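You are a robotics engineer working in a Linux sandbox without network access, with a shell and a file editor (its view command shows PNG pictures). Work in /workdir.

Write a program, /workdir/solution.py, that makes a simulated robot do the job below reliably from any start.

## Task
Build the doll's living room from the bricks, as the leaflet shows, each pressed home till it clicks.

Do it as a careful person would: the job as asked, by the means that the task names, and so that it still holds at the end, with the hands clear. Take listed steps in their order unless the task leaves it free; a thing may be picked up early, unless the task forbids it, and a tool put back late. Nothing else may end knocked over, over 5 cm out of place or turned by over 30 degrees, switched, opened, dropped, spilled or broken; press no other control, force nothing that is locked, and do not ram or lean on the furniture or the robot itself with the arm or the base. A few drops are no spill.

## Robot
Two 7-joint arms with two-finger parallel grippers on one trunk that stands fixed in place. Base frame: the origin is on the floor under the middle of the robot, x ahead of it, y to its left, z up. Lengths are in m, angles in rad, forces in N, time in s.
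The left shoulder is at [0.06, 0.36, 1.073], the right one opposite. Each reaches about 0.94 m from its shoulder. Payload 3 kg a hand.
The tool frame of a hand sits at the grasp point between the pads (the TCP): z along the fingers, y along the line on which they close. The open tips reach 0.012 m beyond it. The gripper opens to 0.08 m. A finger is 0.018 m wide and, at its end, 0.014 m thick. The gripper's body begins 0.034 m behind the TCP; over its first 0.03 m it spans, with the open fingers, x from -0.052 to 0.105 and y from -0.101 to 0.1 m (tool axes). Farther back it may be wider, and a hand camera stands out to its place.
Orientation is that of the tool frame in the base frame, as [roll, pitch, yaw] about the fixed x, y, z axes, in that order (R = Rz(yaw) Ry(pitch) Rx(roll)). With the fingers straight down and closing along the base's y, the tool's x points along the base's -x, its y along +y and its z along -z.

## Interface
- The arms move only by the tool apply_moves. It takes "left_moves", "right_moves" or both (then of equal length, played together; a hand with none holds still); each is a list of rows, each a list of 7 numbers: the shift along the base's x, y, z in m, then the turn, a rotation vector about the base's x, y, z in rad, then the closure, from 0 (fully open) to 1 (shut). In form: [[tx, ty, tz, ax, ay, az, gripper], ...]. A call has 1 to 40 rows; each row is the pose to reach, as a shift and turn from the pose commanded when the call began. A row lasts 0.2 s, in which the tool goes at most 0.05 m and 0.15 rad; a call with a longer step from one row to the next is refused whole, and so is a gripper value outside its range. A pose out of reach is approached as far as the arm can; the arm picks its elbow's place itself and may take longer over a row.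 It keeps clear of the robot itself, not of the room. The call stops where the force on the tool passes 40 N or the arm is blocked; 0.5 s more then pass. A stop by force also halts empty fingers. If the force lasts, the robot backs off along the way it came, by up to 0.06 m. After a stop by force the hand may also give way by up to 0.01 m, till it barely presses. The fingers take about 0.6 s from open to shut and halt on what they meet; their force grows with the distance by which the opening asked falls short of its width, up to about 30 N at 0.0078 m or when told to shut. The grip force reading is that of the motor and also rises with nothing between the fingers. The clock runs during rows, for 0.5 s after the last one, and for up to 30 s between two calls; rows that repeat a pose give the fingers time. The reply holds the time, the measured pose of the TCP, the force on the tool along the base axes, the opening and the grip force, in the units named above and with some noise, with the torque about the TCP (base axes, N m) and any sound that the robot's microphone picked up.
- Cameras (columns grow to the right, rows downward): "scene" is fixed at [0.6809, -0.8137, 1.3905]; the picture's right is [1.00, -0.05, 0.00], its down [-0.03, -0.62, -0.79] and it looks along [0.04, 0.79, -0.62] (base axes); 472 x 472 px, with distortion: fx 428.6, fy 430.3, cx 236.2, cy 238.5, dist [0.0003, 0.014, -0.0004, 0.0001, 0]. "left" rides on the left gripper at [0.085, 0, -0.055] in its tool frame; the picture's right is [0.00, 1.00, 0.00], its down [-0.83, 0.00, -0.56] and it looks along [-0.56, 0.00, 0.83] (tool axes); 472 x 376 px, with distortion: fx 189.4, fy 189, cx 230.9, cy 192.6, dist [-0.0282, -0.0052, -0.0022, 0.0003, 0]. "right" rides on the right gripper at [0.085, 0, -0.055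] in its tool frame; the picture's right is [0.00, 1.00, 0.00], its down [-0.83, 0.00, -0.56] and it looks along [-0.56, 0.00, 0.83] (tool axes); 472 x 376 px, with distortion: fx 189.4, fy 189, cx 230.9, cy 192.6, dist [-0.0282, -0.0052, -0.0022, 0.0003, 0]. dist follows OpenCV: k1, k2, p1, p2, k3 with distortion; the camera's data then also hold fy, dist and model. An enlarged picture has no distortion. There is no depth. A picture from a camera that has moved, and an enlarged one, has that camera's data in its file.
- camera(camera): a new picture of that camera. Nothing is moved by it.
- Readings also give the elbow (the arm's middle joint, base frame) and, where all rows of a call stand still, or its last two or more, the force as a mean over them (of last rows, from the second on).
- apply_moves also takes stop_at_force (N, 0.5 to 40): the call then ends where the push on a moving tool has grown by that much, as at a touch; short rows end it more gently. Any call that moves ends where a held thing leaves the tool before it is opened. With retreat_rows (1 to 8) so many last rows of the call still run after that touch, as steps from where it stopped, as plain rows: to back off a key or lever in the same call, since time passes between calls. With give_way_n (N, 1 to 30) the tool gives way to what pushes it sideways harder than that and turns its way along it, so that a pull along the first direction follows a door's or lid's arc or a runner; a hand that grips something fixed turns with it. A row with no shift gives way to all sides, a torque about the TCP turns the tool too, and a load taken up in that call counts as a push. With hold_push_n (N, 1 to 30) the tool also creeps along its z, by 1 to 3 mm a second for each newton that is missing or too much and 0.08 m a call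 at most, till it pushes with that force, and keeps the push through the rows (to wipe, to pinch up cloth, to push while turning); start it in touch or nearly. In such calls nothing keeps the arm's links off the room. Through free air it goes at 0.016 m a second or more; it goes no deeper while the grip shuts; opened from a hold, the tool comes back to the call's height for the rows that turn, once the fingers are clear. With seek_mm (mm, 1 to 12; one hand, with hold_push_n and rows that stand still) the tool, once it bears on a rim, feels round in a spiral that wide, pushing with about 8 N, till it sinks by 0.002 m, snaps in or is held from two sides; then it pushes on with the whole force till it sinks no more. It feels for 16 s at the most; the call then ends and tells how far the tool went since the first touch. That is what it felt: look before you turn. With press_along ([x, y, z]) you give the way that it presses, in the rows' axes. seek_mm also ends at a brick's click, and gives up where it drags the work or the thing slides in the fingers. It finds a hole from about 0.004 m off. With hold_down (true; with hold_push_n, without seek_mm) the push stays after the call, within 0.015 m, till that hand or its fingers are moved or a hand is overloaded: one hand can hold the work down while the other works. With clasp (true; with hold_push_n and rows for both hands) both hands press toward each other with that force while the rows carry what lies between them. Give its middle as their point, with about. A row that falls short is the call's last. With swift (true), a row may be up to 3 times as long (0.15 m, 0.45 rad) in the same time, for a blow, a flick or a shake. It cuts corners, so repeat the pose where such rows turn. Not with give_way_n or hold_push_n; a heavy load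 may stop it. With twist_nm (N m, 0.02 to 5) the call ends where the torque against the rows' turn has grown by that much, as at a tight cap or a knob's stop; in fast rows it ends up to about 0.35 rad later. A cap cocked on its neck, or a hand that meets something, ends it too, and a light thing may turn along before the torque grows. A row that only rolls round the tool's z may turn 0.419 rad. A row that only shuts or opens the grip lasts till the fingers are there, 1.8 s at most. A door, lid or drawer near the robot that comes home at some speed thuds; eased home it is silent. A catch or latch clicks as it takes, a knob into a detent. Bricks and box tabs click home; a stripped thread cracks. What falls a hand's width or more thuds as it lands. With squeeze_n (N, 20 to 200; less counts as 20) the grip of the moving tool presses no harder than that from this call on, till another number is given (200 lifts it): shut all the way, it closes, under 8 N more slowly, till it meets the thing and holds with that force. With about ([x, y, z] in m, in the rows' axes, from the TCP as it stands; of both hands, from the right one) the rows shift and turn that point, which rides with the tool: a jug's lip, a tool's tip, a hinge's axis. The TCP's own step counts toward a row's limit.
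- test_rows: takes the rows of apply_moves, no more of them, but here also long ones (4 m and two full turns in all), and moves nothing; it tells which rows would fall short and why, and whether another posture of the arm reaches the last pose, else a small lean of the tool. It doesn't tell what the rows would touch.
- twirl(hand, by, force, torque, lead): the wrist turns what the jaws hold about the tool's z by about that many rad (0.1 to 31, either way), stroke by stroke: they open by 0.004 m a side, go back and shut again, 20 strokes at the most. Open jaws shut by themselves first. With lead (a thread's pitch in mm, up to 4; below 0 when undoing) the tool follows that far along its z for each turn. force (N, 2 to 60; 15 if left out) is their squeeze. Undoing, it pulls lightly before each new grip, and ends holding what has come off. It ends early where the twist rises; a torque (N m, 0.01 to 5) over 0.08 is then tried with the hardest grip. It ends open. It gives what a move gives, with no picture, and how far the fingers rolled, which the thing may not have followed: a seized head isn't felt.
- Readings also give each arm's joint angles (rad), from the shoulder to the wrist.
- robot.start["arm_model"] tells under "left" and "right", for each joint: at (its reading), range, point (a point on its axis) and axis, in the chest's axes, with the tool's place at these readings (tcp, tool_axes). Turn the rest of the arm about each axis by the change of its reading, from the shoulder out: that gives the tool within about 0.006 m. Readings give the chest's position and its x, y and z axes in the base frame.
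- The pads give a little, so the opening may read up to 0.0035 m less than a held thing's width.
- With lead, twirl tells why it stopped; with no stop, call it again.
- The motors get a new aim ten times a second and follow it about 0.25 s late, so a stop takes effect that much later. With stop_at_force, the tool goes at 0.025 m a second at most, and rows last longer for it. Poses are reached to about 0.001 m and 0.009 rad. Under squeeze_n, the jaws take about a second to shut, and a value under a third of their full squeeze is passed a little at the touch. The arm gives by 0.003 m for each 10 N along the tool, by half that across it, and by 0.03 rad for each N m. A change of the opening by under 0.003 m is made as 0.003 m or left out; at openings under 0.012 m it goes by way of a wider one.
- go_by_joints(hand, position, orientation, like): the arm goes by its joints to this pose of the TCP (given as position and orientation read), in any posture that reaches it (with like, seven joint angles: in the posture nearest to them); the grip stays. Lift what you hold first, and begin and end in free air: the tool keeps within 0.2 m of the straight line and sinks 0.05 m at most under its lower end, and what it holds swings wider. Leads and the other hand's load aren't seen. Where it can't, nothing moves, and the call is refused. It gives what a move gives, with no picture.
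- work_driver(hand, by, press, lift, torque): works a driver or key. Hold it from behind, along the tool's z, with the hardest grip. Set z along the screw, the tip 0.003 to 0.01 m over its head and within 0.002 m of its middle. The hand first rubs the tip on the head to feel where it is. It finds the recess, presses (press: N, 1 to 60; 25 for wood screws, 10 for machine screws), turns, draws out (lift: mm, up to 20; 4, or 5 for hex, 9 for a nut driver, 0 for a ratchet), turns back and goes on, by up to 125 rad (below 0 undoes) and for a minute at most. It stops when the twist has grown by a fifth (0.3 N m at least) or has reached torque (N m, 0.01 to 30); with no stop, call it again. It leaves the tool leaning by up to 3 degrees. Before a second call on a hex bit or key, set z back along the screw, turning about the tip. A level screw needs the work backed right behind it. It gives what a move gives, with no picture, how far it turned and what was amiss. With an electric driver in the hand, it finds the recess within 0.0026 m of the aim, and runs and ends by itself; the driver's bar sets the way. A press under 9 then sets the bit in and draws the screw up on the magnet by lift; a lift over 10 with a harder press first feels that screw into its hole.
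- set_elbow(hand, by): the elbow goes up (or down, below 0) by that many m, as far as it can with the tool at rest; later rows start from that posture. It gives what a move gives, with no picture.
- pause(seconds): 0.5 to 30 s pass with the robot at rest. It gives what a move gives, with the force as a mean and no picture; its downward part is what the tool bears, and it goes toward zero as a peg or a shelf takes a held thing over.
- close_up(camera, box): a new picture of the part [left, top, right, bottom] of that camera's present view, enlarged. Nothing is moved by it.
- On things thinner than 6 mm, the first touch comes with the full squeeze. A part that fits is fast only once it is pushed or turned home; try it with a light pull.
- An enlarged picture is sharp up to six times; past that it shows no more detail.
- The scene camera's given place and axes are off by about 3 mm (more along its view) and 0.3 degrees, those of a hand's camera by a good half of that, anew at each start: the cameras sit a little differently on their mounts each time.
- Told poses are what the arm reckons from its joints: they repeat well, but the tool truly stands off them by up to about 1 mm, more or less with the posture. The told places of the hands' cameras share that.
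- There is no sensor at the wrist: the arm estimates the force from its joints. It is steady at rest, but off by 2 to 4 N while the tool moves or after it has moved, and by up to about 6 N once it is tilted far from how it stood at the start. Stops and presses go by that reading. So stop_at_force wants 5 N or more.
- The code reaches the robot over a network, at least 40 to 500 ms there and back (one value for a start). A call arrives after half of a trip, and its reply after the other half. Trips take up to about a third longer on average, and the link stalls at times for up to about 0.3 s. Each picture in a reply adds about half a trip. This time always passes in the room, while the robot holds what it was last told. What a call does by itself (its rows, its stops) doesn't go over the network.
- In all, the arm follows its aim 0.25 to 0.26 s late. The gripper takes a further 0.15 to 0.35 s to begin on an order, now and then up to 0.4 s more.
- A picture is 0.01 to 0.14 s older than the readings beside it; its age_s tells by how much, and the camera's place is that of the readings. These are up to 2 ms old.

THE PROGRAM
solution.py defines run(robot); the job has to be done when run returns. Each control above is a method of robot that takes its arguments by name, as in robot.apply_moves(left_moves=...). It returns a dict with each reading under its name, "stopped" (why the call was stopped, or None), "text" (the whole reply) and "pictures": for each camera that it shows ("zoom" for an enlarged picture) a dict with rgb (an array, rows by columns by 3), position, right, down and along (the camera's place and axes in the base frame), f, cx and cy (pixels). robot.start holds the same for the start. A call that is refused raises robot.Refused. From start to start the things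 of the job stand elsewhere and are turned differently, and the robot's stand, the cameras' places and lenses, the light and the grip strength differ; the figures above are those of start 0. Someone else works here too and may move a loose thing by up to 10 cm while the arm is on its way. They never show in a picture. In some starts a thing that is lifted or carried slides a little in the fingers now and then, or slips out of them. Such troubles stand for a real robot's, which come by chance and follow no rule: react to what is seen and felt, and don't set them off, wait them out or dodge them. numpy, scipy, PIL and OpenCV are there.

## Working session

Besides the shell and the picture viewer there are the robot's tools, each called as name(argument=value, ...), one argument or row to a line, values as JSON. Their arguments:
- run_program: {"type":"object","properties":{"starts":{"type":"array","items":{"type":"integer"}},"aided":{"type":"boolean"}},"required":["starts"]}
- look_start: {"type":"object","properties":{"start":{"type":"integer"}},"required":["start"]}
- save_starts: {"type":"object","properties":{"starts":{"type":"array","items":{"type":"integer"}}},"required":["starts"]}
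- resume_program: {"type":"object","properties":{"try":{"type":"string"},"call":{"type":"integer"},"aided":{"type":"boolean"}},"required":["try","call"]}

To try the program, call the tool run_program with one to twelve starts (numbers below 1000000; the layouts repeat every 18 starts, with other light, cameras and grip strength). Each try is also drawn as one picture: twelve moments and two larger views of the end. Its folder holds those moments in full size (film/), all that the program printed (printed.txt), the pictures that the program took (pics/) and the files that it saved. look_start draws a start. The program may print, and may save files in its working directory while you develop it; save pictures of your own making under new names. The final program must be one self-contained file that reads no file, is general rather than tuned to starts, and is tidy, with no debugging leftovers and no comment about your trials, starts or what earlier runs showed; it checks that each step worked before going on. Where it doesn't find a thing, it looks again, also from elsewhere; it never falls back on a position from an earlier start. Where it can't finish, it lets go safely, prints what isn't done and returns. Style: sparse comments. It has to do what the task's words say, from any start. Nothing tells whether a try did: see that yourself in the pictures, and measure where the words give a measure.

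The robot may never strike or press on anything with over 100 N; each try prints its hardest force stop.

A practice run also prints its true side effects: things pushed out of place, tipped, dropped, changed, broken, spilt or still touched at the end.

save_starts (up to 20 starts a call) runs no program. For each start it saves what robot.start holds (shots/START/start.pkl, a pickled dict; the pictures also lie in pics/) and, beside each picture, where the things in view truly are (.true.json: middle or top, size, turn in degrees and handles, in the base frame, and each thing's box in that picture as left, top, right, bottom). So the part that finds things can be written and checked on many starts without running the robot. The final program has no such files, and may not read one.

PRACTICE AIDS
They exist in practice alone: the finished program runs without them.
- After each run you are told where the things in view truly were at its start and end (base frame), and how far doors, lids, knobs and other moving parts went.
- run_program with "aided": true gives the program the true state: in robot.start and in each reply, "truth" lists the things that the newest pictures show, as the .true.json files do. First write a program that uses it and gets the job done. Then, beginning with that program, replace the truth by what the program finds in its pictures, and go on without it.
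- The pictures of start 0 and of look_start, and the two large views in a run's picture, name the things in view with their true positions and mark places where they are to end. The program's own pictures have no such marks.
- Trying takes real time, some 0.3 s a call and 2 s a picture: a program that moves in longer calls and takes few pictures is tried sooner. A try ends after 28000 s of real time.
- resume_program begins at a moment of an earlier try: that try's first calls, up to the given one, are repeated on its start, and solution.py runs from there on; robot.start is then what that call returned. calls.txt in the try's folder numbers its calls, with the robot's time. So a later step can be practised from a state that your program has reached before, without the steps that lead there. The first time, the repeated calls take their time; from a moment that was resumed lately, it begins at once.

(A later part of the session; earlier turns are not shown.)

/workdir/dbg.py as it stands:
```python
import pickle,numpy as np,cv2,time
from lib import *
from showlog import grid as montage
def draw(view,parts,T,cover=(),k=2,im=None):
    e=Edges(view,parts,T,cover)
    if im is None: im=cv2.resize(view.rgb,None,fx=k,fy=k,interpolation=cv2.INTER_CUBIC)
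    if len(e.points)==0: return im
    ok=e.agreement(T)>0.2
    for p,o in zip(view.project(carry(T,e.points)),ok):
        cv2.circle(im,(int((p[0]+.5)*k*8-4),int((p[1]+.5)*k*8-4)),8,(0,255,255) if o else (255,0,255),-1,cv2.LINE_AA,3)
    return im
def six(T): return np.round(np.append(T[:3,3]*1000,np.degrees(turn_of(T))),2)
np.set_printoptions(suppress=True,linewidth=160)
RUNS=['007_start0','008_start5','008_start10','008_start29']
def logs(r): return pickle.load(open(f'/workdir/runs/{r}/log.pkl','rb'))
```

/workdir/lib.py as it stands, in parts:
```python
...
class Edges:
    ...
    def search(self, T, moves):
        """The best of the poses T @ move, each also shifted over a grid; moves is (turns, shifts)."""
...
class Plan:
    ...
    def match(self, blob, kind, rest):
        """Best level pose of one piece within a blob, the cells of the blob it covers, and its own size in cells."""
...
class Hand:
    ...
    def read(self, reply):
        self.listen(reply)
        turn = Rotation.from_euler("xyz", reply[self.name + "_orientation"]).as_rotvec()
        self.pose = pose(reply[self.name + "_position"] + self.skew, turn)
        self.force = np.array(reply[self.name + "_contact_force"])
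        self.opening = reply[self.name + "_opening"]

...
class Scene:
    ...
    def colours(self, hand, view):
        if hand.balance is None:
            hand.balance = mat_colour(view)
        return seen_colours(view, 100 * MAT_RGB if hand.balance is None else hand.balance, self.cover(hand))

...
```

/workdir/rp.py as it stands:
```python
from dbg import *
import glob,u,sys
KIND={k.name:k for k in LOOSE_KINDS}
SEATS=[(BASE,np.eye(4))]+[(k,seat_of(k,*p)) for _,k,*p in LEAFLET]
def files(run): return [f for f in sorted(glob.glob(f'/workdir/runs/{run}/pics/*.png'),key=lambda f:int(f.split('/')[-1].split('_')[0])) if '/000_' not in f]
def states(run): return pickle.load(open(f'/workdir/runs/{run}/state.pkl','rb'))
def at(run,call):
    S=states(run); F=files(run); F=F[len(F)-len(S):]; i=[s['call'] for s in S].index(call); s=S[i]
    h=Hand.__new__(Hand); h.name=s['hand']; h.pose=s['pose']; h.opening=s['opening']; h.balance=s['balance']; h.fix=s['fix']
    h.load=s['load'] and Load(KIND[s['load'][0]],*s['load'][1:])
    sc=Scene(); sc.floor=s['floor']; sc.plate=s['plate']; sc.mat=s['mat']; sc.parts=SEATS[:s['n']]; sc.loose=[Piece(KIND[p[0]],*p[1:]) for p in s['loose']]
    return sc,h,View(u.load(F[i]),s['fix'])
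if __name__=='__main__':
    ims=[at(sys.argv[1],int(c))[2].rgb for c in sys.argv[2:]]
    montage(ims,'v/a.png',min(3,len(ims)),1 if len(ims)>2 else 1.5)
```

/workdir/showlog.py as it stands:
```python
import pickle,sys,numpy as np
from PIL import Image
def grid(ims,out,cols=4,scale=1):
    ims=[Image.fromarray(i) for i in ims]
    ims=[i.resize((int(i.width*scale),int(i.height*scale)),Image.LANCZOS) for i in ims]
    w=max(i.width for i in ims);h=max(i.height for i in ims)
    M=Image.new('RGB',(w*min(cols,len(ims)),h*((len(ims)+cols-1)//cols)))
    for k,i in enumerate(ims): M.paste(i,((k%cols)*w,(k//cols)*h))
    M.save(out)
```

View /workdir/runs/010_start0/film.png

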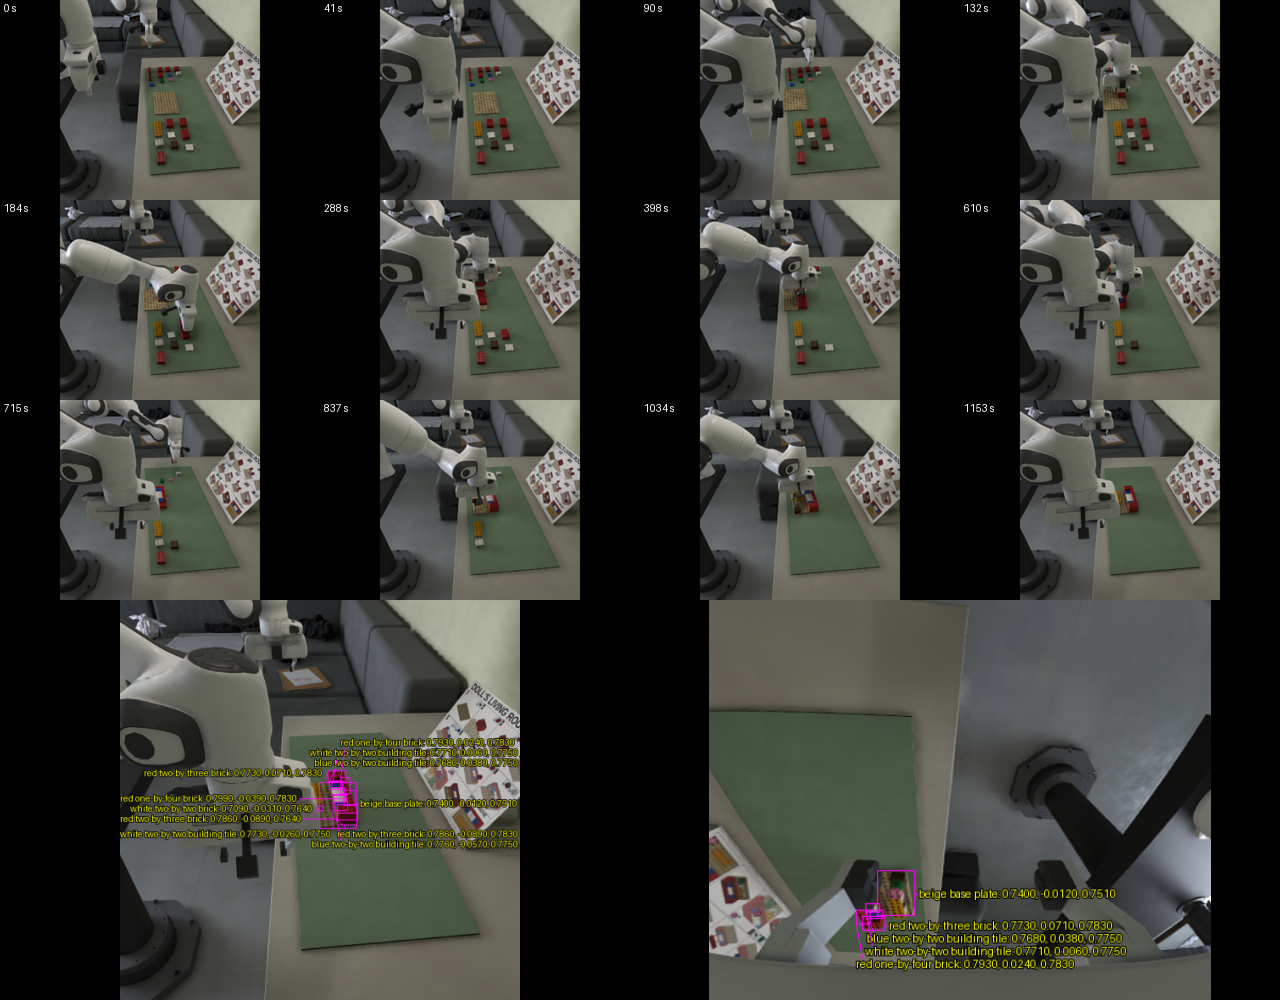

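```bash
cd /workdir && awk '/======== 1 /{f=1} f' runs/010_start11/log.txt | grep -v identify | cut -c1-170 | head -90
```

```text
 132.7 #70 add ======== 1 red 2x3 brick [40.00 -16.00 6.40 | 0.00 0.00 0.00]
 132.7 #70 pick right [744.72 -117.93 745.75 | 0.00 0.00 83.41] cost 0.17 final True gap 0.064 heading -7 tilt 0
 137.5 #71   mv l 13 [-136.1  374.8  168.5] [-0.1  0.1  0. ] -> [0.599, 0.4199, 0.9867] F [-0.5, 1.8, 0.6] o 0.08 0.0  
 140.6 #72   mv r 12 [ 145.   302.  -165.1] [ 0.   0.  -6.6] -> [0.7451, -0.1182, 0.8212] F [-2.5, -1.4, 0.8] o 0.064 0.1  
 140.6 #73   camera {'camera': 'right'} 
 143.3 #74   mv r 4 [  0.2  -0.1 -31.8] [0. 0. 1.] -> [0.7451, -0.118, 0.7894] F [-1.5, 0.3, 0.8] o 0.064 0.0  
 145.4 #75   mv r 7 [  0.2  -0.3 -23.4] [0. 0. 0.] -> [0.7457, -0.1186, 0.7659] F [-2.0, -1.1, 0.9] o 0.064 0.1 {'stop_at_force': 7} 
 147.6 #76   mv r 3 [0. 0. 0.] [0. 0. 0.] -> [0.7457, -0.1186, 0.7661] F [-1.9, -1.0, 0.9] o 0.0467 38.1  
 147.6 #76 place 
 149.3 #77   mv r 5 [ 0.   0.  42.5] [-0. -0.  0.] -> [0.7454, -0.1185, 0.8086] F [-2.0, -0.2, -0.7] o 0.0467 38.1  
 152.8 #78   mv r 14 [-11.6 130.4   0. ] [ 0.  -0.2 91.7] -> [0.7343, 0.0118, 0.809] F [-1.5, -2.8, 0.7] o 0.0467 38.3  
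 152.8 #79   camera {'camera': 'right'} 
 152.8 #79     fit see_load red 2x3 brick [0.02 0.03 -0.09 | -0.24 -0.03 0.33] 0.85
 152.8 #79     fit see_load red 2x3 brick [-0.02 0.03 -0.06 | -0.01 -0.00 0.27] 0.85
 152.8 #79     see_load => True [0.00 0.07 -0.15 | -0.01 -0.00 0.27]
 152.8 #79     fit track_plate base plate [0.15 -0.65 -0.71 | 0.05 -0.01 0.07] 0.93
 152.8 #79     misfit 0.0000
 154.4 #80   mv r 1 [-0.4 -0.2  0.1] [-0.1  0.1 -0.2] -> [0.7343, 0.0117, 0.8088] F [-1.5, -2.8, 0.8] o 0.0467 38.0  
 156.9 #81   mv r 9 [ -0.4  -0.1 -30.2] [-0.  0. -0.] -> [0.7332, 0.0116, 0.7786] F [-2.2, -0.2, 2.8] o 0.0467 38.3 {'stop_at_force': 7} 
 156.9 #82   close_up {'camera': 'right', 'box': [100, 150, 360, 357]} 
 156.9 #82     fit see_load red 2x3 brick [0.16 -0.09 0.06 | 0.03 0.07 0.08] 0.91
 156.9 #82     fit see_load red 2x3 brick [0.03 0.08 0.04 | -0.01 0.01 0.10] 0.91
 156.9 #82     see_load => True [0.19 0.06 -0.05 | -0.01 0.00 0.36]
 156.9 #82     fit track_plate base plate [-0.16 0.13 -0.84 | -0.11 -0.18 -0.02] 0.95
 156.9 #82     misfit 0.0000
 158.5 #83   mv r 1 [ 0.9  1.7 -0.4] [ 0. -0.  0.] -> [0.7344, 0.0135, 0.7779] F [-1.7, 0.1, 2.6] o 0.0467 37.9  
 158.5 #84   close_up {'camera': 'right', 'box': [100, 150, 360, 357]} 
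 158.5 #84     fit see_load red 2x3 brick [-0.01 -0.11 -0.05 | -0.09 0.01 -0.06] 0.92
 158.5 #84     fit see_load red 2x3 brick [0.01 0.05 0.01 | -0.01 -0.00 -0.06] 0.92
 158.5 #84     see_load => True [0.19 0.00 -0.09 | -0.02 0.00 0.31]
 158.5 #84     fit track_plate base plate [-0.24 0.01 -0.78 | -0.10 -0.16 0.02] 0.95
 158.5 #84     misfit 0.0000
 160.1 #85   mv r 1 [-0.4 -0.2  0.6] [ 0. -0.  0.] -> [0.7344, 0.0133, 0.7789] F [-1.8, 0.2, 1.8] o 0.0467 37.7  
 160.1 #86   close_up {'camera': 'right', 'box': [100, 150, 360, 357]} 
 160.1 #86     fit see_load red 2x3 brick [-0.02 0.01 -0.03 | 0.48 0.04 0.05] 0.91
 160.1 #86     fit see_load red 2x3 brick [0.02 -0.04 0.02 | 0.01 0.01 0.10] 0.92
 160.1 #86     see_load => True [0.18 -0.04 -0.10 | -0.01 0.01 0.40]
 160.1 #86     fit track_plate base plate [0.01 -0.12 -0.78 | -0.11 -0.15 0.01] 0.94
 160.1 #86     misfit 0.0000
 161.7 #87   mv r 1 [-0.4 -0.3 -0.5] [ 0. -0. -0.] -> [0.7333, 0.0129, 0.7782] F [-1.7, 1.3, 1.6] o 0.0467 37.6  
 161.7 #88   close_up {'camera': 'right', 'box': [100, 150, 360, 357]} 
 161.7 #88     fit see_load red 2x3 brick [-0.06 -0.04 -0.08 | 0.51 0.08 -0.03] 0.92
 161.7 #88     fit see_load red 2x3 brick [0.03 -0.05 0.03 | 0.00 0.02 -0.00] 0.91
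 161.7 #88     see_load => True [0.15 -0.13 -0.14 | -0.01 0.04 0.40]
 161.7 #88     fit track_plate base plate [0.12 0.23 -0.67 | -0.11 -0.17 -0.02] 0.95
 161.7 #88     misfit 0.0000
 163.3 #89   mv r 1 [0.6 0.  0.2] [ 0. -0. -0.] -> [0.7344, 0.013, 0.7783] F [-2.3, 1.4, 0.1] o 0.0467 38.3  
 163.3 #90   close_up {'camera': 'right', 'box': [100, 150, 360, 357]} 
 163.3 #90     fit see_load red 2x3 brick [0.03 0.09 0.04 | 0.08 0.01 -0.04] 0.94
 163.3 #90     fit see_load red 2x3 brick [-0.00 0.01 0.01 | -0.01 0.00 -0.11] 0.92
 163.3 #90     see_load => True [0.17 -0.03 -0.09 | -0.02 0.04 0.29]
 163.3 #90     fit track_plate base plate [-0.50 -2.48 0.12 | -0.18 -0.04 -0.16] 0.65
 163.3 #90     misfit 0.0000
 165.4 #91   mv r 4 [-0.7 -2.1  1.2] [ 0. -0. -0.] -> [0.7339, 0.0104, 0.7796] F [-1.6, 0.9, -0.1] o 0.0467 38.5  
 165.4 #91 press (np.float64(0.0015000000000000005), 35.0)
 166.3 #92   mv r 1 [ 0.   0.  -1.5] [ 0. -0. -0.] -> [0.7338, 0.0104, 0.7782] F [-1.6, 0.9, 0.1] o 0.0467 38.3  
 168.1 #93   mv r 5 [-0.9 -0.5 -5.1] [ 0. -0. -0.] -> [0.7329, 0.0107, 0.7766] F [-0.9, 1.0, 6.8] o 0.0467 38.0  
 169.8 #94   mv r 5 [-0.9 -0.5 -5.1] [ 0. -0. -0.] -> [0.7329, 0.0107, 0.7766] F [-2.5, -0.3, 14.8] o 0.0467 38.6  
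 171.5 #95   mv r 5 [-0.9 -0.5 -5.1] [ 0. -0. -0.] -> [0.733, 0.0107, 0.7766] F [-4.9, -0.4, 22.8] o 0.0467 37.8  
 173.2 #96   mv r 5 [-0.9 -0.5 -5.1] [ 0. -0. -0.] -> [0.733, 0.0107, 0.7766] F [-5.2, -0.3, 29.8] o 0.0467 37.5  
 174.7 #97   mv r 4 [-0.6 -0.3 -3.3] [ 0. -0. -0.] -> [0.7331, 0.0108, 0.7765] F [-4.5, -0.9, 34.2] o 0.0467 38.1  
 177.2 #98   mv r 8 [ 3.4  2.7 22.1] [ 0. -0. -0.] -> [0.7322, 0.0108, 0.7766] F [-1.5, 0.1, 2.9] o 0.0467 37.6  
 177.2 #98     press => False
 179.3 #99   mv r 3 [0. 0. 0.] [ 0.  0. -0.] -> [0.7322, 0.0108, 0.7766] F [-1.7, 0.5, 2.0] o 0.0557 0.0  
 181.2 #100   mv r 5 [ 0.  0. 30.] [ 0. -0.  0.] -> [0.732, 0.0115, 0.806] F [-1.7, 0.3, 0.4] o 0.0557 0.1  
 181.2 #101   close_up {'camera': 'right', 'box': [117, 126, 338, 302]} 
 181.2 #101     fit see_seat base plate [-0.48 2.44 -0.70 | -0.12 -0.17 -0.03] 0.94
 181.2 #101     fit see_seat red 2x3 brick [0.50 2.29 3.77 | -0.96 0.10 -0.19] 0.95
 181.2 #101     see_seat => [0.50 2.29 3.77 | -0.96 0.10 -0.19]
 184.1 #102   mv r 3 [0. 0. 0.] [-0. -0. -0.] -> [0.732, 0.0115, 0.8062] F [-1.7, -0.1, 0.6] o 0.0 27.1  
 185.7 #103   mv r 4 [  0.7   2.  -11.5] [-0.2 -0.1  0.1] -> [0.7335, 0.0131, 0.7946] F [-1.2, -0.9, 0.4] o 0.0 27.9  
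 185.7 #103 press (0.003,)
 187.2 #104   mv r 4 [ 0.  0. -3.] [ 0. -0. -0.] -> [0.7336, 0.0132, 0.7923] F [-2.0, -0.6, 1.6] o 0.0 27.6  
 189.0 #105   mv r 5 [-0.9 -0.5 -5.1] [ 0. -0.  0.] -> [0.7335, 0.0133, 0.7922] F [-1.4, 0.3, 9.3] o 0.0 27.2  
 190.7 #106   mv r 5 [-0.9 -0.5 -5.1] [ 0. -0.  0.] -> [0.7335, 0.0133, 0.7922] F [-2.6, -1.4, 17.2] o 0.0 27.7  
 192.5 #107   mv r 5 [-0.9 -0.5 -5.1] [ 0. -0.  0.] -> [0.7335, 0.0133, 0.7922] F [-2.5, -1.1, 24.6] o 0.0 27.2  
 194.2 #108   mv r 5 [-0.9 -0.5 -5.1] [ 0. -0.  0.] -> [0.7334, 0.0133, 0.7922] F [-3.4, -1.7, 33.5] o 0.0 27.9  
 196.5 #109   mv r 8 [ 3.5  2.2 21.1] [ 0. -0. -0.] -> [0.7331, 0.0132, 0.7923] F [-2.2, -0.7, 2.1] o 0.0 27.5  
 196.5 #109     press => False
 198.3 #110   mv r 5 [ 0.  0. 30.] [ 0. -0.  0.] -> [0.7332, 0.0131, 0.8223] F [-3.4, -1.8, 0.5] o 0.0 27.7  
 200.0 #111   mv r 3 [0. 0. 0.] [-0.  0.  0.] -> [0.7332, 0.0132, 0.8226] F [-3.4, -1.8, 0.6] o 0.04 0.1  
 200.0 #112   close_up {'camera': 'right', 'box': [131, 120, 329, 278]} 
 200.0 #112     fit see_seat base plate [-0.46 -0.06 -0.87 | -0.14 -0.20 -0.06] 0.94
 200.0 #112     fit see_seat red 2x3 brick [0.54 2.38 3.74 | -1.01 0.10 0.35] 0.95
 200.0 #112     see_seat => [0.54 2.38 3.74 | -1.01 0.10 0.35]
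 200.0 #112 Traceback (most recent call last):
  File "solution.py", line 1386, in run
    _run(_Spy(robot))
    ~~~~^^^^^^^^^^^^^
  File "solution.py", line 1307, in run
```

```bash
cd /workdir && cat > brief.py <<'EOF'
import sys,re
for run in sys.argv[1:]:
    L=open(f'/workdir/runs/{run}/log.txt').read().split('\n'); out=[]; cur=''; pressing=False
    for l in L:
        m=re.match(r'\s*([\d.]+) #(\d+) (.*)',l)
        if not m: continue
        t,c,r=m.groups(); r=r.strip()
        if r.startswith('add ====='): out.append(cur); cur='#%s %s'%(c,r[13:r.index('[')])
        elif r.startswith('pick'): cur+=r.split()[1][0].upper()+('' if 'True' in r else '(lean)')+' '
        elif r.startswith(('slide_plate [','put_down','recover','search_plate')): cur+='<%s #%s> '%(r[:26].strip(),c)
        elif r.startswith('SETBACK'): cur+='<<%s #%s>> '%(r[11:],c)
        elif r.startswith('fit'):
            s=float(r.split()[-1])
            if s<0.75: cur+='%s:%.2f#%s '%(r.split()[1][-5:],s,c)
        elif r.startswith('close_up'): cur+='z'
        elif r.startswith('see_load =>'): load=r[r.index('['):]
        elif r.startswith('off'): off=r[4:]
        elif r.startswith('press ('): pressing=True; cur+=' '+(off if 'off' in dir() else '')+' P['; off=''
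        elif r.startswith('press =>'): pressing=False; cur+='] '
        elif pressing and r.startswith('mv'):
            z=re.search(r'-> \[.*?, .*?, (.*?)\] F \[(.*?), (.*?), (.*?)\]',r); cur+='%.1f/%.0f%s '%(float(z[1])*1000-745.8,float(z[4]),'!'*r.count('click'))
        elif r.startswith('see_seat =>'): cur+='S'+r[12:]+' '
        elif 'heard' in r or ('stopped' in r and 'as much as' not in r): cur+='{%s #%s} '%(r[r.rindex('[',0,r.index('heard' if 'heard' in r else 'stopped')):][:110],c)
    out.append(cur); print(run); print('\n'.join(out))
EOF
python3 brief.py 010_start0 010_start5
```

```text
010_start0
<search_plate #2> plate:0.74#4 zzzzzz
#29 0 red 2x3 brick <slide_plate [-0.06  0.03 #29> L zzzzz  P[30.9/-0 29.0/6 28.6/12 26.0/16 25.6/24! 25.6/2 ] zS[0.07 -0.22 -0.19 | 0.04 -0.16 0.01] 
#65 1 red 2x3 brick R zz  P[31.0/2 29.8/9 29.5/16 26.6/19! 26.6/2 ] zS[-0.14 -0.52 -0.50 | -0.24 0.11 -0.05] 
#87 2 red 2x3 brick R zzzzz  P[31.2/-0 29.3/5 28.9/13 26.1/17! 25.9/2 ] zS[-0.14 -0.40 -0.43 | 0.07 0.06 -0.18] 
#115 3 red 2x3 brick L zz  P[32.8/-0 32.1/8 32.1/14 31.9/22 31.7/30 24.6/21! 24.6/0 ] zS[0.04 -0.11 -0.14 | -0.10 0.18 0.04] 
#139 4 red 2x3 brick L zzzzz  P[30.7/0 28.7/5 28.2/13 26.0/17 25.8/24! 25.8/0 ] zS[0.10 -0.28 -0.12 | -0.39 -0.26 0.06] 
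#168 5 red 2x3 brick R zzz  P[30.3/-1 28.9/5 28.5/11 25.8/17! 25.7/-1 ] zS[-0.14 -0.39 -0.31 | -0.17 0.26 -0.15] 
#192 6 white tile R zzz  P[43.9/2 43.4/8 42.0/13 41.9/18 42.2/3 ] zS[-0.13 0.45 2.06 | 0.03 0.68 -0.27]   P[49.1/1 45.9/2 44.3/8! 44.4/-1 ] zS[-0.09 0.55 0.61 | 0.18 -0.02 -0.17] 
#224 7 white tile R zzzzz  P[45.4/-1 44.1/6 42.0/11 41.9/17 42.2/1 ] zS[-0.12 0.49 1.31 | 0.07 0.54 -0.06]   P[47.3/1 45.1/5 44.1/11! 44.2/1 ] zS[-0.11 0.69 0.51 | 1.12 -0.00 -0.06] 
#261 8 blue tile L zzz  P[46.7/3 43.2/6 41.6/12 41.5/18 42.0/2 ] zS[0.13 0.81 1.65 | -2.55 -0.23 0.01]   P[47.9/-0 45.2/4 43.9/8! 44.0/0 ] zS[0.11 0.61 0.57 | -0.56 -0.22 0.21] 
#294 9 blue tile L zz  P[46.3/1 44.4/6 44.4/15 44.3/20 44.4/1 ] zS[-0.62 0.29 3.84 | 0.34 -0.72 -0.02]   P[47.5/0 46.9/8 44.0/10! 44.2/0 ] zS[0.18 -0.05 0.28 | -0.81 0.19 -0.04] 
#324 10 red 1x4 brick L zzzzz  P[50.0/-0 49.2/6 47.2/10 44.9/14! 44.8/0 ] zS[-0.20 0.19 0.10 | 0.01 1.15 -0.04] 
#352 11 red 1x4 brick L zzzzz  P[50.1/-1 48.5/6 45.6/8! 45.6/-0 ] zS[-0.09 -0.03 -0.04 | -0.04 0.33 0.06] 
#379 12 red 2x3 brick L(lean) <put_down #384> L zzzzz  P[50.4/-0 49.1/6 48.2/14 45.8/17! 45.7/0 ] zS[0.07 -0.14 -0.25 | -0.03 -0.07 0.11] 
#417 13 red 2x3 brick R zzzzz  P[51.1/-1 49.6/7 48.8/12 46.6/18 46.2/25! 46.1/2 ] zS[-0.00 -0.52 -0.54 | -0.13 0.16 -0.27] 
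#447 14 brown 2x2 brick <slide_plate [ 0.06 -0.03 #447> R zzzzz  P[32.9/0 31.1/8 31.1/17 27.0/15! 26.9/2 ] zS[-0.02 -0.89 -0.95 | -0.20 -0.00 -0.39] 
#483 15 white 2x2 brick R _load:0.50#492 zzzzz  P[31.3/1 30.0/7 27.2/10 27.1/19 27.1/27 25.8/32 25.7/35 25.9/1 ] zS[-0.02 0.33 0.73 | 0.69 -0.90 0.00]   P[45.8/1 42.6/4 42.1/12! 42.2/0 ] zS[-0.07 0.29 0.33 | 0.04 0.04 -0.07] 
#524 16 white 2x2 brick L(lean) <put_down #530> L zzzzz  P[30.3/-1 28.7/5 26.1/7! 26.0/-1 ] zS[0.02 0.22 0.28 | -0.32 0.14 -0.38] 
#562 17 orange 2x6 plate R zz  P[44.9/1 44.0/6 43.6/15 40.6/19 39.5/24! 39.6/1 ] zS[0.02 -0.06 -0.15 | 0.03 0.13 -0.06] 
#586 18 green round brick L zzzzz  P[51.4/-0 48.4/5 47.0/8 45.7/14 45.4/21! 45.4/0 ] zS[0.07 0.02 -0.34 | 0.12 0.05 0.02] 
#616 19 pink round plate L zzzz  P[64.6/-0 62.7/3 60.3/8 59.3/13! 59.2/-1 ] zS[0.08 0.18 -0.15 | 0.02 0.22 -0.25] 
010_start5
<search_plate #2> zzzzzz
#29 0 red 2x3 brick <slide_plate [-0.08  0.04 #29> L z  P[30.9/2 30.6/8 30.5/16 26.3/16! 26.3/1 ] zS[0.05 -0.35 -0.33 | -0.10 -0.01 0.13] 
#58 1 red 2x3 brick R zplate:0.62#70 zzzz  P[31.3/1 29.9/8 29.5/16 26.8/20! 26.8/3 ] zS[-0.05 -0.59 -0.30 | -0.63 0.10 0.02] 
#87 2 red 2x3 brick R plate:0.74#95 zzzzz  P[31.3/1 31.2/10 31.1/17 27.0/17! 26.9/1 ] zS[-0.11 -0.55 -0.27 | -0.47 0.05 -0.06] 
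#115 3 red 2x3 brick L zzzzz  P[29.3/2 28.8/8 28.2/16 25.5/18! 25.6/1 ] zS[0.07 -0.33 -0.23 | -0.21 -0.22 0.15] 
#144 4 red 2x3 brick L zzz  P[32.4/2 31.0/8 30.9/17 27.0/16! 27.0/4 ] zS[0.07 -0.32 -0.29 | 0.03 0.04 0.16] 
#167 5 red 2x3 brick R plate:0.63#176 zz  P[33.4/-0 31.4/5 30.9/14 28.1/16! 28.5/-1 ] zS[-0.11 -0.46 -0.17 | -0.49 0.24 -0.12] 
#189 6 white tile R zzzzz  P[45.9/1 44.8/7 42.3/11 42.2/17 42.5/1 ] zS[-0.11 0.62 1.25 | 0.17 0.37 -0.08]   P[48.4/1 45.0/3 44.4/11! 44.5/2 ] zS[-0.11 0.64 0.90 | -0.14 0.36 -0.19] 
#226 7 white tile R zz  P[47.1/-1 45.2/5 42.7/10 42.4/16! 42.7/1 ] zS[-0.13 0.83 0.75 | 1.03 0.68 -0.24] 
#247 8 blue tile L zzzzz  P[43.9/0 43.2/6 42.2/14 42.1/18 42.4/2 ] zS[0.09 0.42 2.69 | -0.52 -0.46 0.08]   P[48.3/1 46.7/5 44.6/10! 44.9/2 ] zS[0.02 0.65 0.76 | -0.64 0.07 -0.17] 
#284 9 blue tile L zzzzz  P[45.7/0 43.6/5 42.0/11 41.9/16 42.3/4 ] zS[0.12 0.12 1.84 | -0.14 -0.58 0.01]   P[48.5/3 46.4/8 44.9/11! 46.0/2 ] zS[0.09 0.07 0.54 | -0.78 0.05 -0.06] 
#321 10 red 1x4 brick L zzzz  P[51.0/1 49.2/8 48.7/13 45.8/17! 45.8/3 ] zS[-0.28 -0.19 0.03 | -0.20 0.78 -0.07] 
#346 11 red 1x4 brick L zzz  P[50.2/0 48.7/6 46.2/10 45.7/18! 45.7/1 ] zS[-0.18 -0.36 -0.30 | -0.15 0.58 0.17] 
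#369 12 red 2x3 brick L(lean) <put_down #374> L zzzzz  P[50.0/2 49.3/7 48.8/15 46.1/20! 46.1/4 ] zS[0.06 -0.21 -0.32 | 0.13 -0.09 0.07] 
#407 13 red 2x3 brick R plate:0.65#416 zz  P[51.5/2 49.9/7 49.4/13 46.9/19! 46.9/1 ] zS[-0.08 -0.44 -0.32 | -0.05 0.25 0.05] 
#429 14 brown 2x2 brick plate:0.73#435 plate:0.74#438 plate:0.66#441 <slide_plate [ 0.16 -0.08 #447> <<slide_plate the plate is out of reach #447>> <recover #447> 
#447 14 brown 2x2 brick <slide_plate [ 0.16 -0.08 #447> <<slide_plate the plate is out of reach #447>> <recover #447> 
#447 14 brown 2x2 brick <slide_plate [ 0.16 -0.08 #447> <<slide_plate the plate is out of reach #447>> <recover #447> 
#447 14 brown 2x2 brick <slide_plate [ 0.16 -0.08 #447> <<slide_plate the plate is out of reach #447>> <recover #447> 
#447 14 brown 2x2 brick <slide_plate [ 0.16 -0.08 #447> <<slide_plate the plate is out of reach #447>> <recover #447> 
#447 14 brown 2x2 brick <slide_plate [ 0.16 -0.08 #447> <<slide_plate the plate is out of reach #447>> 
```

```bash
cd /workdir && grep -v identify runs/010_start10/log.txt | cut -c1-190 | head -64
```

```text
   2.6 #1   mv l 9 [-20.1 230.4 -91. ] [-0. -0.  0.] -> [0.5998, 0.42, 0.9906] F [-0.2, -1.8, 1.0] o 0.08 0.0  
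   4.8 #2   mv r 6 [  71.4 -113.8  -16.9] [-0.  -0.2  0. ] -> [0.6001, -0.4202, 0.9896] F [0.2, -0.7, 0.1] o 0.08 0.0  
   4.8 #2 calibrate 
   4.8 #2 search_plate 
   7.5 #3   mv r 8 [119.9 160.2  -9.6] [-0.  0.  0.] -> [0.7199, -0.2592, 0.9807] F [-0.2, -0.7, 0.0] o 0.08 0.1  
   7.5 #4   camera {'camera': 'right'} 
   7.5 #4     fit track_plate base plate [0.16 -3.06 -3.46 | 0.84 -0.00 -0.30] 0.78
   7.5 #4     misfit 0.0000
  13.6 #5   mv r 20 [  -1.   159.  -101.2] [ -0.    0.  147.7] -> [0.7189, -0.1015, 0.8791] F [0.3, -1.6, -0.5] o 0.08 0.0  
  15.6 #6   mv r 5 [ -0.2  34.8 -22.1] [-0.  -0.  32.3] -> [0.7186, -0.066, 0.8573] F [0.6, 0.0, -0.3] o 0.08 0.1  
  15.6 #7   close_up {'camera': 'right', 'box': [68, 23, 349, 246]} 
  15.6 #7     fit track_plate base plate [-4.65 4.61 3.08 | -0.10 0.18 0.12] 0.99
  15.6 #7     misfit 0.0000
  21.2 #8   mv r 14 [-4.5  4.5  6.4] [ -0.   0. -90.] -> [0.7138, -0.0615, 0.8633] F [0.8, -1.6, -0.7] o 0.08 0.0  
  21.2 #9   close_up {'camera': 'right', 'box': [82, 85, 324, 278]} 
  21.2 #9     fit track_plate base plate [3.52 -0.02 3.08 | 0.01 0.10 -0.03] 0.98
  21.2 #9     misfit 0.0000
  26.8 #10   mv r 14 [3.5 0.7 0.1] [  0.   0. -90.] -> [0.7174, -0.0612, 0.8639] F [0.2, 0.0, -0.3] o 0.08 0.0  
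  26.8 #11   close_up {'camera': 'right', 'box': [131, 95, 366, 282]} 
  26.8 #11     fit track_plate base plate [0.07 -3.48 3.02 | 0.01 0.09 0.01] 0.98
  26.8 #11     misfit 0.0000
  30.5 #12   mv r 5 [ -2.  -31.4 -75.8] [ 0.   0.  -0.2] -> [0.7156, -0.0924, 0.7873] F [0.2, -0.5, 0.2] o 0.0659 0.0  
  33.1 #13   mv r 8 [ -0.2  -0.2 -29. ] [ 0.  0. -0.] -> [0.7155, -0.0923, 0.7585] F [-0.6, -0.8, 0.9] o 0.0659 0.1 {'stop_at_force': 7} 
  33.1 #13 SETBACK in calibrate the base plate is not felt where it was seen
  33.1 #13 recover 
  34.9 #14   mv r 4 [ 0.   0.  29.6] [-0. -0. -0.] -> [0.7151, -0.0925, 0.7884] F [0.6, -0.8, -0.6] o 0.0659 0.1  
  34.9 #14 calibrate 
  39.9 #15   mv r 20 [ 2.  22.8 61.8] [ -0.    0.  147.9] -> [0.718, -0.0695, 0.8505] F [-0.1, -0.2, 0.5] o 0.0659 0.0  
  42.0 #16   mv r 5 [ 0.4  5.  13.5] [-0.  -0.  32.3] -> [0.7177, -0.0644, 0.8631] F [-0.1, -0.8, -0.4] o 0.0659 0.0  
  42.0 #17   close_up {'camera': 'right', 'box': [69, 24, 350, 247]} 
  42.0 #17     fit track_plate base plate [-0.82 -2.56 3.11 | -0.18 0.10 1.53] 0.28
  42.0 #17 search_plate 
  48.5 #18   mv r 20 [   1.7 -160.7   87.8] [   0.     0.  -147.7] -> [0.719, -0.2256, 0.9511] F [-0.2, -0.1, -0.3] o 0.0659 0.1  
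  50.5 #19   mv r 5 [  0.4 -35.1  19.2] [  0.    0.  -32.3] -> [0.7201, -0.2606, 0.9712] F [-0.6, 0.2, -0.3] o 0.0659 0.0  
  50.5 #20   camera {'camera': 'right'} 
  50.5 #20     fit track_plate base plate [-3.60 -3.56 -2.31 | 0.57 0.04 -1.08] 0.66
  50.5 #20     misfit 0.0000
  50.5 #20 SETBACK in calibrate the base plate has moved
  50.5 #20 recover 
  50.5 #20 calibrate 
  56.9 #21   mv r 20 [ 55.5 177.9 -92.4] [ -0.    0.  147.7] -> [0.7752, -0.0834, 0.8776] F [-0.2, -1.3, 0.3] o 0.0659 0.0  
  58.9 #22   mv r 5 [ 12.1  38.9 -20.2] [-0.  -0.  32.3] -> [0.7875, -0.0439, 0.8578] F [0.7, -1.2, -0.4] o 0.0659 0.2  
  58.9 #23   close_up {'camera': 'right', 'box': [55, 3, 350, 238]} 
  58.9 #23     fit track_plate base plate [-4.16 5.53 3.01 | -0.04 0.19 -0.12] 0.99
  58.9 #23     misfit 0.0000
  64.3 #24   mv r 14 [-2.2  6.5  5.6] [ -0.   0. -90.] -> [0.7849, -0.0371, 0.8632] F [0.0, -0.7, -0.5] o 0.0659 0.1  
  64.3 #25   close_up {'camera': 'right', 'box': [73, 89, 312, 280]} 
  64.3 #25     fit track_plate base plate [3.50 -0.01 3.14 | 0.02 0.09 0.00] 0.99
  64.3 #25     misfit 0.0000
  69.8 #26   mv r 14 [ 0.5 -1.5 -0.1] [  0.   0. -90.] -> [0.7859, -0.0384, 0.8636] F [-0.6, -1.7, 0.9] o 0.0659 0.0  
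  69.8 #27   close_up {'camera': 'right', 'box': [140, 108, 367, 289]} 
  69.8 #27     fit track_plate base plate [0.05 -3.66 3.14 | 0.01 0.10 -0.01] 0.99
  69.8 #27     misfit 0.0000
  73.6 #28   mv r 5 [ 13.  -26.7 -76.1] [-0.   0.   1.3] -> [0.7989, -0.0653, 0.7875] F [-0.3, -1.5, 0.5] o 0.0659 0.2  
  76.1 #29   mv r 8 [ -0.    0.2 -29.7] [-0.  0. -0.] -> [0.7991, -0.0654, 0.7682] F [-0.1, 0.2, 0.0] o 0.0659 0.0 {'stop_at_force': 7} ["stopped in row 8 (right hand): the force on the tool
  77.5 #30   mv r 1 [ 0.   0.  19.3] [ 0. -0. -0.] -> [0.7983, -0.0655, 0.787] F [-0.1, -0.5, -0.2] o 0.0659 0.1  
  77.5 #30     mount [1.76 -0.15 -2.79 | 0.04 0.00 -0.03] 0.58 floor 0.7452
  78.7 #31   mv r 1 [0.  0.  5.7] [ 0. -0. -0.] -> [0.7984, -0.0652, 0.7925] F [0.3, -1.2, -1.0] o 0.0659 0.1  
  81.5 #32   mv r 9 [ -78.2 -195.1  182.8] [-0.   0.  -1.3] -> [0.7204, -0.2603, 0.9764] F [1.5, -0.3, 0.1] o 0.0659 0.0  
  81.5 #33   camera {'camera': 'right'} 
  81.5 #33 calibrate 
  86.0 #34   mv r 8 [-120.4 -160.6    9.5] [-0.  0. -0.] -> [0.6003, -0.4209, 0.9853] F [1.3, -0.2, 0.6] o 0.08 0.0  
  91.0 #35   mv l 20 [ 142.8 -331.2 -104.6] [  -0.    -0.  -147.7] -> [0.7437, 0.089, 0.8855] F [1.1, -1.3, 0.2] o 0.08 0.1  
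  93.0 #36   mv l 5 [ 31.2 -72.5 -22.9] [  0.    0.  -32.3] -> [0.7745, 0.0156, 0.862] F [-0.8, -1.3, 0.4] o 0.08 0.1  
```

```bash
cd /workdir && cat > lg.sh <<'EOF'
#!/bin/bash
awk -v a=$2 -v b=$3 '{n=substr($2,2)+0} n>=a && n<=b' /workdir/runs/$1/log.txt | sed 's/-0\. /0 /g; s/{.stop_at_force.: 7}/G/; s/stopped in row.*as much as was asked.*/TOUCH/; s/  */ /g' | cut -c1-${4:-150}
EOF
chmod +x lg.sh; ./lg.sh 010_start0 488 496; echo; ./lg.sh 010_start0 123 131;echo; ./lg.sh 010_start5 429 447 | grep -v SETB | head -70
```

```text
 877.5 #488 mv r 7 [ 0.1 -0.1 -23.3] [ 0. 0 -0.] -> [0.7027, -0.2919, 0.7664] F [-0.7, -1.9, 1.5] o 0.0478 0.0 G 
 879.5 #489 mv r 3 [0. 0. 0.] [0 0 -0.] -> [0.7028, -0.2921, 0.7666] F [-0.6, -1.9, 1.4] o 0.0311 30.0 
 879.5 #489 place 
 881.6 #490 mv r 6 [ 0. 0. 60.8] [ 0. 0. -0.] -> [0.7029, -0.2931, 0.8278] F [-0.5, -1.2, -1.0] o 0.0311 29.7 
 884.4 #491 mv r 9 [ 8.2 260.5 -0.4] [0 0 2.4] -> [0.7112, -0.0314, 0.8274] F [-1.4, -1.6, 0.7] o 0.0311 30.1 
 884.4 #492 camera {'camera': 'right'} 
 884.4 #492 fit see_load white 2x2 brick [-0.13 -3.06 -0.23 | -6.66 0.01 0.40] 0.50
 884.4 #492 fit see_load white 2x2 brick [-0.63 16.39 -0.73 | 0.19 0.03 2.26] 0.90
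 884.4 #492 fit see_load white 2x2 brick [0.00 0.01 0.07 | 0.01 0.01 2.22] 0.90
 884.4 #492 see_load => True [-0.63 16.41 -0.66 | 0.01 0.01 2.22]
 884.4 #492 fit track_plate base plate [0.47 0.08 -0.68 | -0.02 -0.04 -0.17] 0.89
 884.4 #492 misfit 0.0000
 886.8 #493 mv r 1 [-1.7 15.8 0.7] [ 0. 0 -2.4] -> [0.7097, -0.0164, 0.8276] F [0.4, -1.0, 0.3] o 0.0311 30.3 
 890.1 #494 mv r 12 [ -0.2 0.8 -49.3] [0 0. 0.] -> [0.7092, -0.0156, 0.7782] F [-2.9, -0.5, -0.1] o 0.0311 30.0 G 
 890.1 #495 close_up {'camera': 'right', 'box': [87, 119, 371, 345]} 
 890.1 #495 fit see_load white 2x2 brick [0.19 0.08 0.09 | 0.15 -0.05 0.40] 0.91
 890.1 #495 fit see_load white 2x2 brick [-0.01 -0.04 0.01 | 0.02 -0.01 0.39] 0.92
 890.1 #495 see_load => True [-0.46 16.45 -0.56 | 0.03 -0.01 2.61]
 890.1 #495 fit track_plate base plate [-0.53 -0.08 -0.59 | -0.08 0.00 0.12] 0.94
 890.1 #495 misfit 0.0000
 892.5 #496 mv r 1 [ 0.3 -0.6 0.4] [ 0. 0 -0.] -> [0.7091, -0.0155, 0.7787] F [-2.7, 0.0, -0.9] o 0.0311 29.6 

 242.9 #123 mv l 13 [ -7.7 -280.3 -0.3] [ 0.1 0 87.4] -> [0.7293, 0.0631, 0.8071] F [0.1, 0.3, -0.7] o 0.0467 29.4 
 242.9 #124 camera {'camera': 'left'} 
 242.9 #124 fit see_load red 2x3 brick [0.07 -0.39 -2.02 | -0.31 0.01 0.15] 0.88
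 242.9 #124 fit see_load red 2x3 brick [0.01 0.05 -0.05 | -0.01 0.00 0.20] 0.89
 242.9 #124 see_load => True [0.09 -0.34 -2.08 | -0.01 0.00 0.20]
 242.9 #124 fit track_plate base plate [0.83 0.60 0.05 | 0.01 0.04 0.22] 0.83
 242.9 #124 misfit 0.0000
 244.9 #125 mv l 1 [0.8 1.5 2.9] [-0.1 0 0. ] -> [0.7304, 0.0644, 0.8104] F [0.3, -0.2, -0.9] o 0.0467 29.4 
 247.7 #126 mv l 9 [ -0.3 0.2 -30.2] [0 0 0.] -> [0.73, 0.065, 0.7798] F [-0.1, 1.4, 0.4] o 0.0467 29.3 G 
 247.7 #127 close_up {'camera': 'left', 'box': [103, 150, 358, 353]} 
 247.7 #127 fit see_load red 2x3 brick [0.20 -0.40 -0.08 | -0.38 -0.00 -0.04] 0.94
 247.7 #127 fit see_load red 2x3 brick [-0.00 0.11 0.00 | -0.02 -0.01 -0.12] 0.94
 247.7 #127 see_load => True [0.29 -0.63 -2.15 | -0.03 -0.00 0.09]
 247.7 #127 fit track_plate base plate [0.04 0.26 0.49 | -0.03 0.15 -0.07] 0.95
 247.7 #127 misfit 0.0000
 249.9 #128 mv l 1 [0 -1.6 0.2] [0 0 -0.] -> [0.7303, 0.0635, 0.7798] F [0.0, 1.2, 0.0] o 0.0467 29.4 
 249.9 #129 close_up {'camera': 'left', 'box': [103, 150, 358, 353]} 
 249.9 #129 fit see_load red 2x3 brick [0.01 -0.06 0.01 | -0.30 0.01 0.08] 0.95
 249.9 #129 fit see_load red 2x3 brick [0.00 0.06 -0.01 | -0.02 0.00 0.06] 0.94
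 249.9 #129 see_load => True [0.30 -0.63 -2.15 | -0.05 -0.00 0.15]
 249.9 #129 fit track_plate base plate [-0.16 -0.19 0.56 | -0.04 0.15 -0.01] 0.95
 249.9 #129 misfit 0.0000
 249.9 #129 press (np.float64(0.0013079429593678095), 35.0)
 252.0 #130 mv l 1 [ 0. 0. -1.3] [0 0 -0.] -> [0.7303, 0.0635, 0.7786] F [-0.2, 0.8, -0.1] o 0.0467 29.1 
 254.0 #131 mv l 5 [-1. 0.4 -5.1] [0 0 0.] -> [0.73, 0.0636, 0.7779] F [-0.8, 1.8, 8.0] o 0.0467 29.3 

 609.8 #429 close_up {'camera': 'right', 'box': [119, 128, 342, 305]} 
 609.8 #429 fit see_seat base plate [-0.08 -0.40 -1.02 | 0.03 -0.02 0.05] 0.90
 609.8 #429 fit see_seat red 2x3 brick [-0.08 -0.44 -0.32 | -0.05 0.25 0.05] 0.91
 609.8 #429 see_seat => [-0.08 -0.44 -0.32 | -0.05 0.25 0.05]
 609.8 #429 add ======== 14 brown 2x2 brick [-48.00 -80.00 6.40 | 0.00 0.00 0.00]
 614.0 #430 mv r 12 [-104.8 -325.6 164.4] [0. 0. 0.] -> [0.6005, -0.4201, 0.9871] F [-1.6, 0.6, -1.9] o 0.08 0.1 
 617.4 #431 mv l 14 [ 120.1 -160. -10. ] [0 0. 95.8] -> [0.7206, 0.2588, 0.976] F [0.9, 0.5, -1.0] o 0.08 0.0 
 617.4 #432 camera {'camera': 'left'} 
 617.4 #432 fit track_plate base plate [0.25 0.27 0.14 | 0.02 -0.01 -0.13] 0.86
 617.4 #432 misfit 0.0000
 617.4 #432 identify => white tile 619 123 36 z 0.0 d 3.9 0.10
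 617.4 #432 identify => white 2x2 brick 874 241 0 z 0.0 d 0.4 0.62
 617.4 #432 identify => white tile 1059 243 85 z -0.0 d 3.7 0.50
 617.4 #432 identify => green round brick 751 160 6 z -0.0 d 1.1 0.76
 617.4 #432 identify => pink round plate 813 177 -8 z 0.0 d 0.7 0.64
 620.5 #433 mv l 8 [-120.2 160.3 9.9] [ 0. 0. -0.] -> [0.6008, 0.4189, 0.9862] F [1.7, 0.9, -0.3] o 0.08 0.1 
 623.7 #434 mv r 13 [119.7 160.4 -9.7] [ 0. 0 -84.8] -> [0.72, -0.2594, 0.9775] F [-1.5, -2.1, -0.9] o 0.08 0.1 
 623.7 #435 camera {'camera': 'right'} 
 623.7 #435 fit track_plate base plate [-0.53 -1.57 -0.34 | -0.10 0.01 0.04] 0.73
 623.7 #435 misfit 0.0000
 623.7 #435 identify => white tile 617 -127 0 z 0.0 d 6.3 0.36
 623.7 #435 identify => white 2x2 brick 694 -345 5 z -0.1 d 0.3 0.75
 623.7 #435 identify => orange 2x6 plate 694 -253 0 z -0.1 d 0.6 0.53
 626.9 #436 mv r 8 [-119.6 -160.5 9.9] [ 0. 0. -0.] -> [0.6002, -0.4206, 0.9875] F [-0.1, -0.5, -0.1] o 0.08 0.0 
 629.7 #437 mv l 11 [ 99.6 -339.8 -10.3] [0. 0. 0.] -> [0.6995, 0.0791, 0.9753] F [0.0, 1.3, -0.8] o 0.08 0.0 
 629.7 #438 camera {'camera': 'left'} 
 629.7 #438 fit track_plate base plate [0.50 1.47 0.26 | 0.00 0.02 -0.06] 0.74
 629.7 #438 misfit 0.0000
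 629.7 #438 identify => white tile 616 140 89 z -0.0 d 0.3 0.27
 629.7 #438 identify => white tile 616 182 89 z -0.0 d 3.5 0.48
 629.7 #438 identify => white 2x2 brick 632 58 -4 z -0.0 d 9.2 0.63
 629.7 #438 identify => white 2x2 brick 658 11 5 z 0.0 d 3.2 0.46
 629.7 #438 identify => white 2x2 brick 875 241 0 z 0.0 d 1.3 0.56
 629.7 #438 identify => green round brick 752 160 -3 z -0.0 d 0.7 0.84
 629.7 #438 identify => pink round plate 813 176 2 z -0.0 d 0.4 0.55
 633.8 #439 mv l 11 [-99.4 339.9 11. ] [0 0. 0.] -> [0.6007, 0.4197, 0.9873] F [1.3, -1.5, 0.9] o 0.08 0.0 
 636.6 #440 mv r 11 [100.2 340.7 -10.1] [0. 0. 0.] -> [0.7006, -0.0796, 0.9771] F [-1.8, -1.4, -0.4] o 0.08 0.0 
 636.6 #441 camera {'camera': 'right'} 
 636.6 #441 fit track_plate base plate [-0.34 -0.50 -0.09 | -0.02 0.02 -0.10] 0.66
 636.6 #441 misfit 0.0000
 636.6 #441 identify => white 2x2 brick 619 -70 84 z 0.0 d 1.5 0.54
 636.6 #441 identify => white 2x2 brick 651 -44 72 z -0.0 d 6.1 0.44
 636.6 #441 identify => white 2x2 brick 694 -345 6 z 0.0 d 1.1 0.78
 636.6 #441 identify => white 2x2 brick 873 239 -0 z 0.0 d 1.8 0.59
 636.6 #441 identify => orange 2x6 plate 694 -251 0 z -0.0 d 0.8 0.68
 636.6 #441 identify => green round brick 751 159 -1 z -0.0 d 4.2 0.69
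 636.6 #441 identify => pink round plate 812 175 2 z 0.0 d 0.9 0.53
 640.6 #442 mv r 11 [-100.5 -340.3 10.1] [0. 0. 0.] -> [0.5998, -0.4196, 0.9877] F [0.5, 1.8, -0.8] o 0.08 0.0 
 642.4 #443 mv l 6 [119.4 19.3 -11. ] [ 0. 0. -0.] -> [0.7201, 0.438, 0.9764] F [1.2, 0.5, 0.4] o 0.08 0.1 
 642.4 #444 camera {'camera': 'left'} 
 642.4 #444 fit track_plate base plate [-0.42 0.93 -0.01 | 0.00 -0.00 -0.13] 0.95
 642.4 #444 misfit 0.0000
 642.4 #444 identify => white 2x2 brick 874 241 1 z 0.0 d 1.9 0.61
 642.4 #444 identify => green round brick 752 160 -4 z 0.0 d 2.8 0.79
 642.4 #444 identify => pink round plate 813 177 3 z 0.0 d 0.1 0.70
 644.8 #445 mv l 6 [-119.9 -19.3 10.1] [0 0. 0.] -> [0.6002, 0.4185, 0.9856] F [2.8, 2.3, 1.8] o 0.08 0.0 
 646.6 #446 mv r 6 [120.3 -20.3 -10.5] [0 0. -0.] -> [0.7209, -0.4402, 0.9772] F [-0.5, 1.7, -0.5] o 0.08 0.1 
 646.6 #447 camera {'camera': 'right'} 
 646.6 #447 fit track_plate base plate [-0.95 -2.02 -0.02 | 0.00 -0.00 0.86] 0.77
 646.6 #447 misfit 0.0000
 646.6 #447 identify => white 2x2 brick 695 -344 -0 z -0.0 d 0.4 0.57
 646.6 #447 identify => brown 2x2 brick 758 -358 4 z 0.0 d 1.0 0.71
 646.6 #447 identify => orange 2x6 plate 694 -252 0 z -0.0 d 0.5 0.81
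 646.6 #447 slide_plate [ 0.16 -0.08 0. ] from [671.26 -12.37 746.99 | 0.00 -0.00 -5.17]
 646.6 #447 recover 
 646.6 #447 add ======== 14 brown 2x2 brick [-48.00 -80.00 6.40 | 0.00 0.00 0.00]
 646.6 #447 slide_plate [ 0.16 -0.08 0. ] from [671.26 -12.37 746.99 | 0.00 -0.00 -5.17]
 646.6 #447 recover 
 646.6 #447 add ======== 14 brown 2x2 brick [-48.00 -80.00 6.40 | 0.00 0.00 0.00]
 646.6 #447 slide_plate [ 0.16 -0.08 0. ] from [671.26 -12.37 746.99 | 0.00 -0.00 -5.17]
```

```bash
cd /workdir && ./lg.sh 010_start0 483 487 | grep -E "identify|pick"; cat >> dbg.py <<'EOF'
PAL=np.array([(0,0,0),(60,60,90),(90,130,90),(150,150,150),(255,255,255),(210,190,120),(220,0,0),(0,60,255),(100,50,10),(255,150,0),(0,255,0),(255,120,200)],np.uint8)
EOF
cat > lab.py <<'EOF'
from rp import *
ims=[];lab=[]
for a in sys.argv[1:]:
    r,c=a.split(':'); sc,h,v=at(r,int(c)); ims.append(v.rgb); lab.append(PAL[sc.colours(h,v)[0]])
montage(ims+lab,'v/a.png',len(ims),1)
EOF
python3 lab.py 010_start5:435 010_start5:441 010_start0:486
```

```text
 866.7 #483 pick right [703.33 -308.54 745.96 | -0.00 -0.00 -172.70] cost 0.01 final True gap 0.048 heading 97 tilt 0
 872.3 #486 identify => white 2x2 brick 702 -293 3 z 0.1 d 4.6 0.65
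 872.3 #486 identify => orange 2x6 plate 701 -216 2 z -0.3 d 1.2 0.80
```

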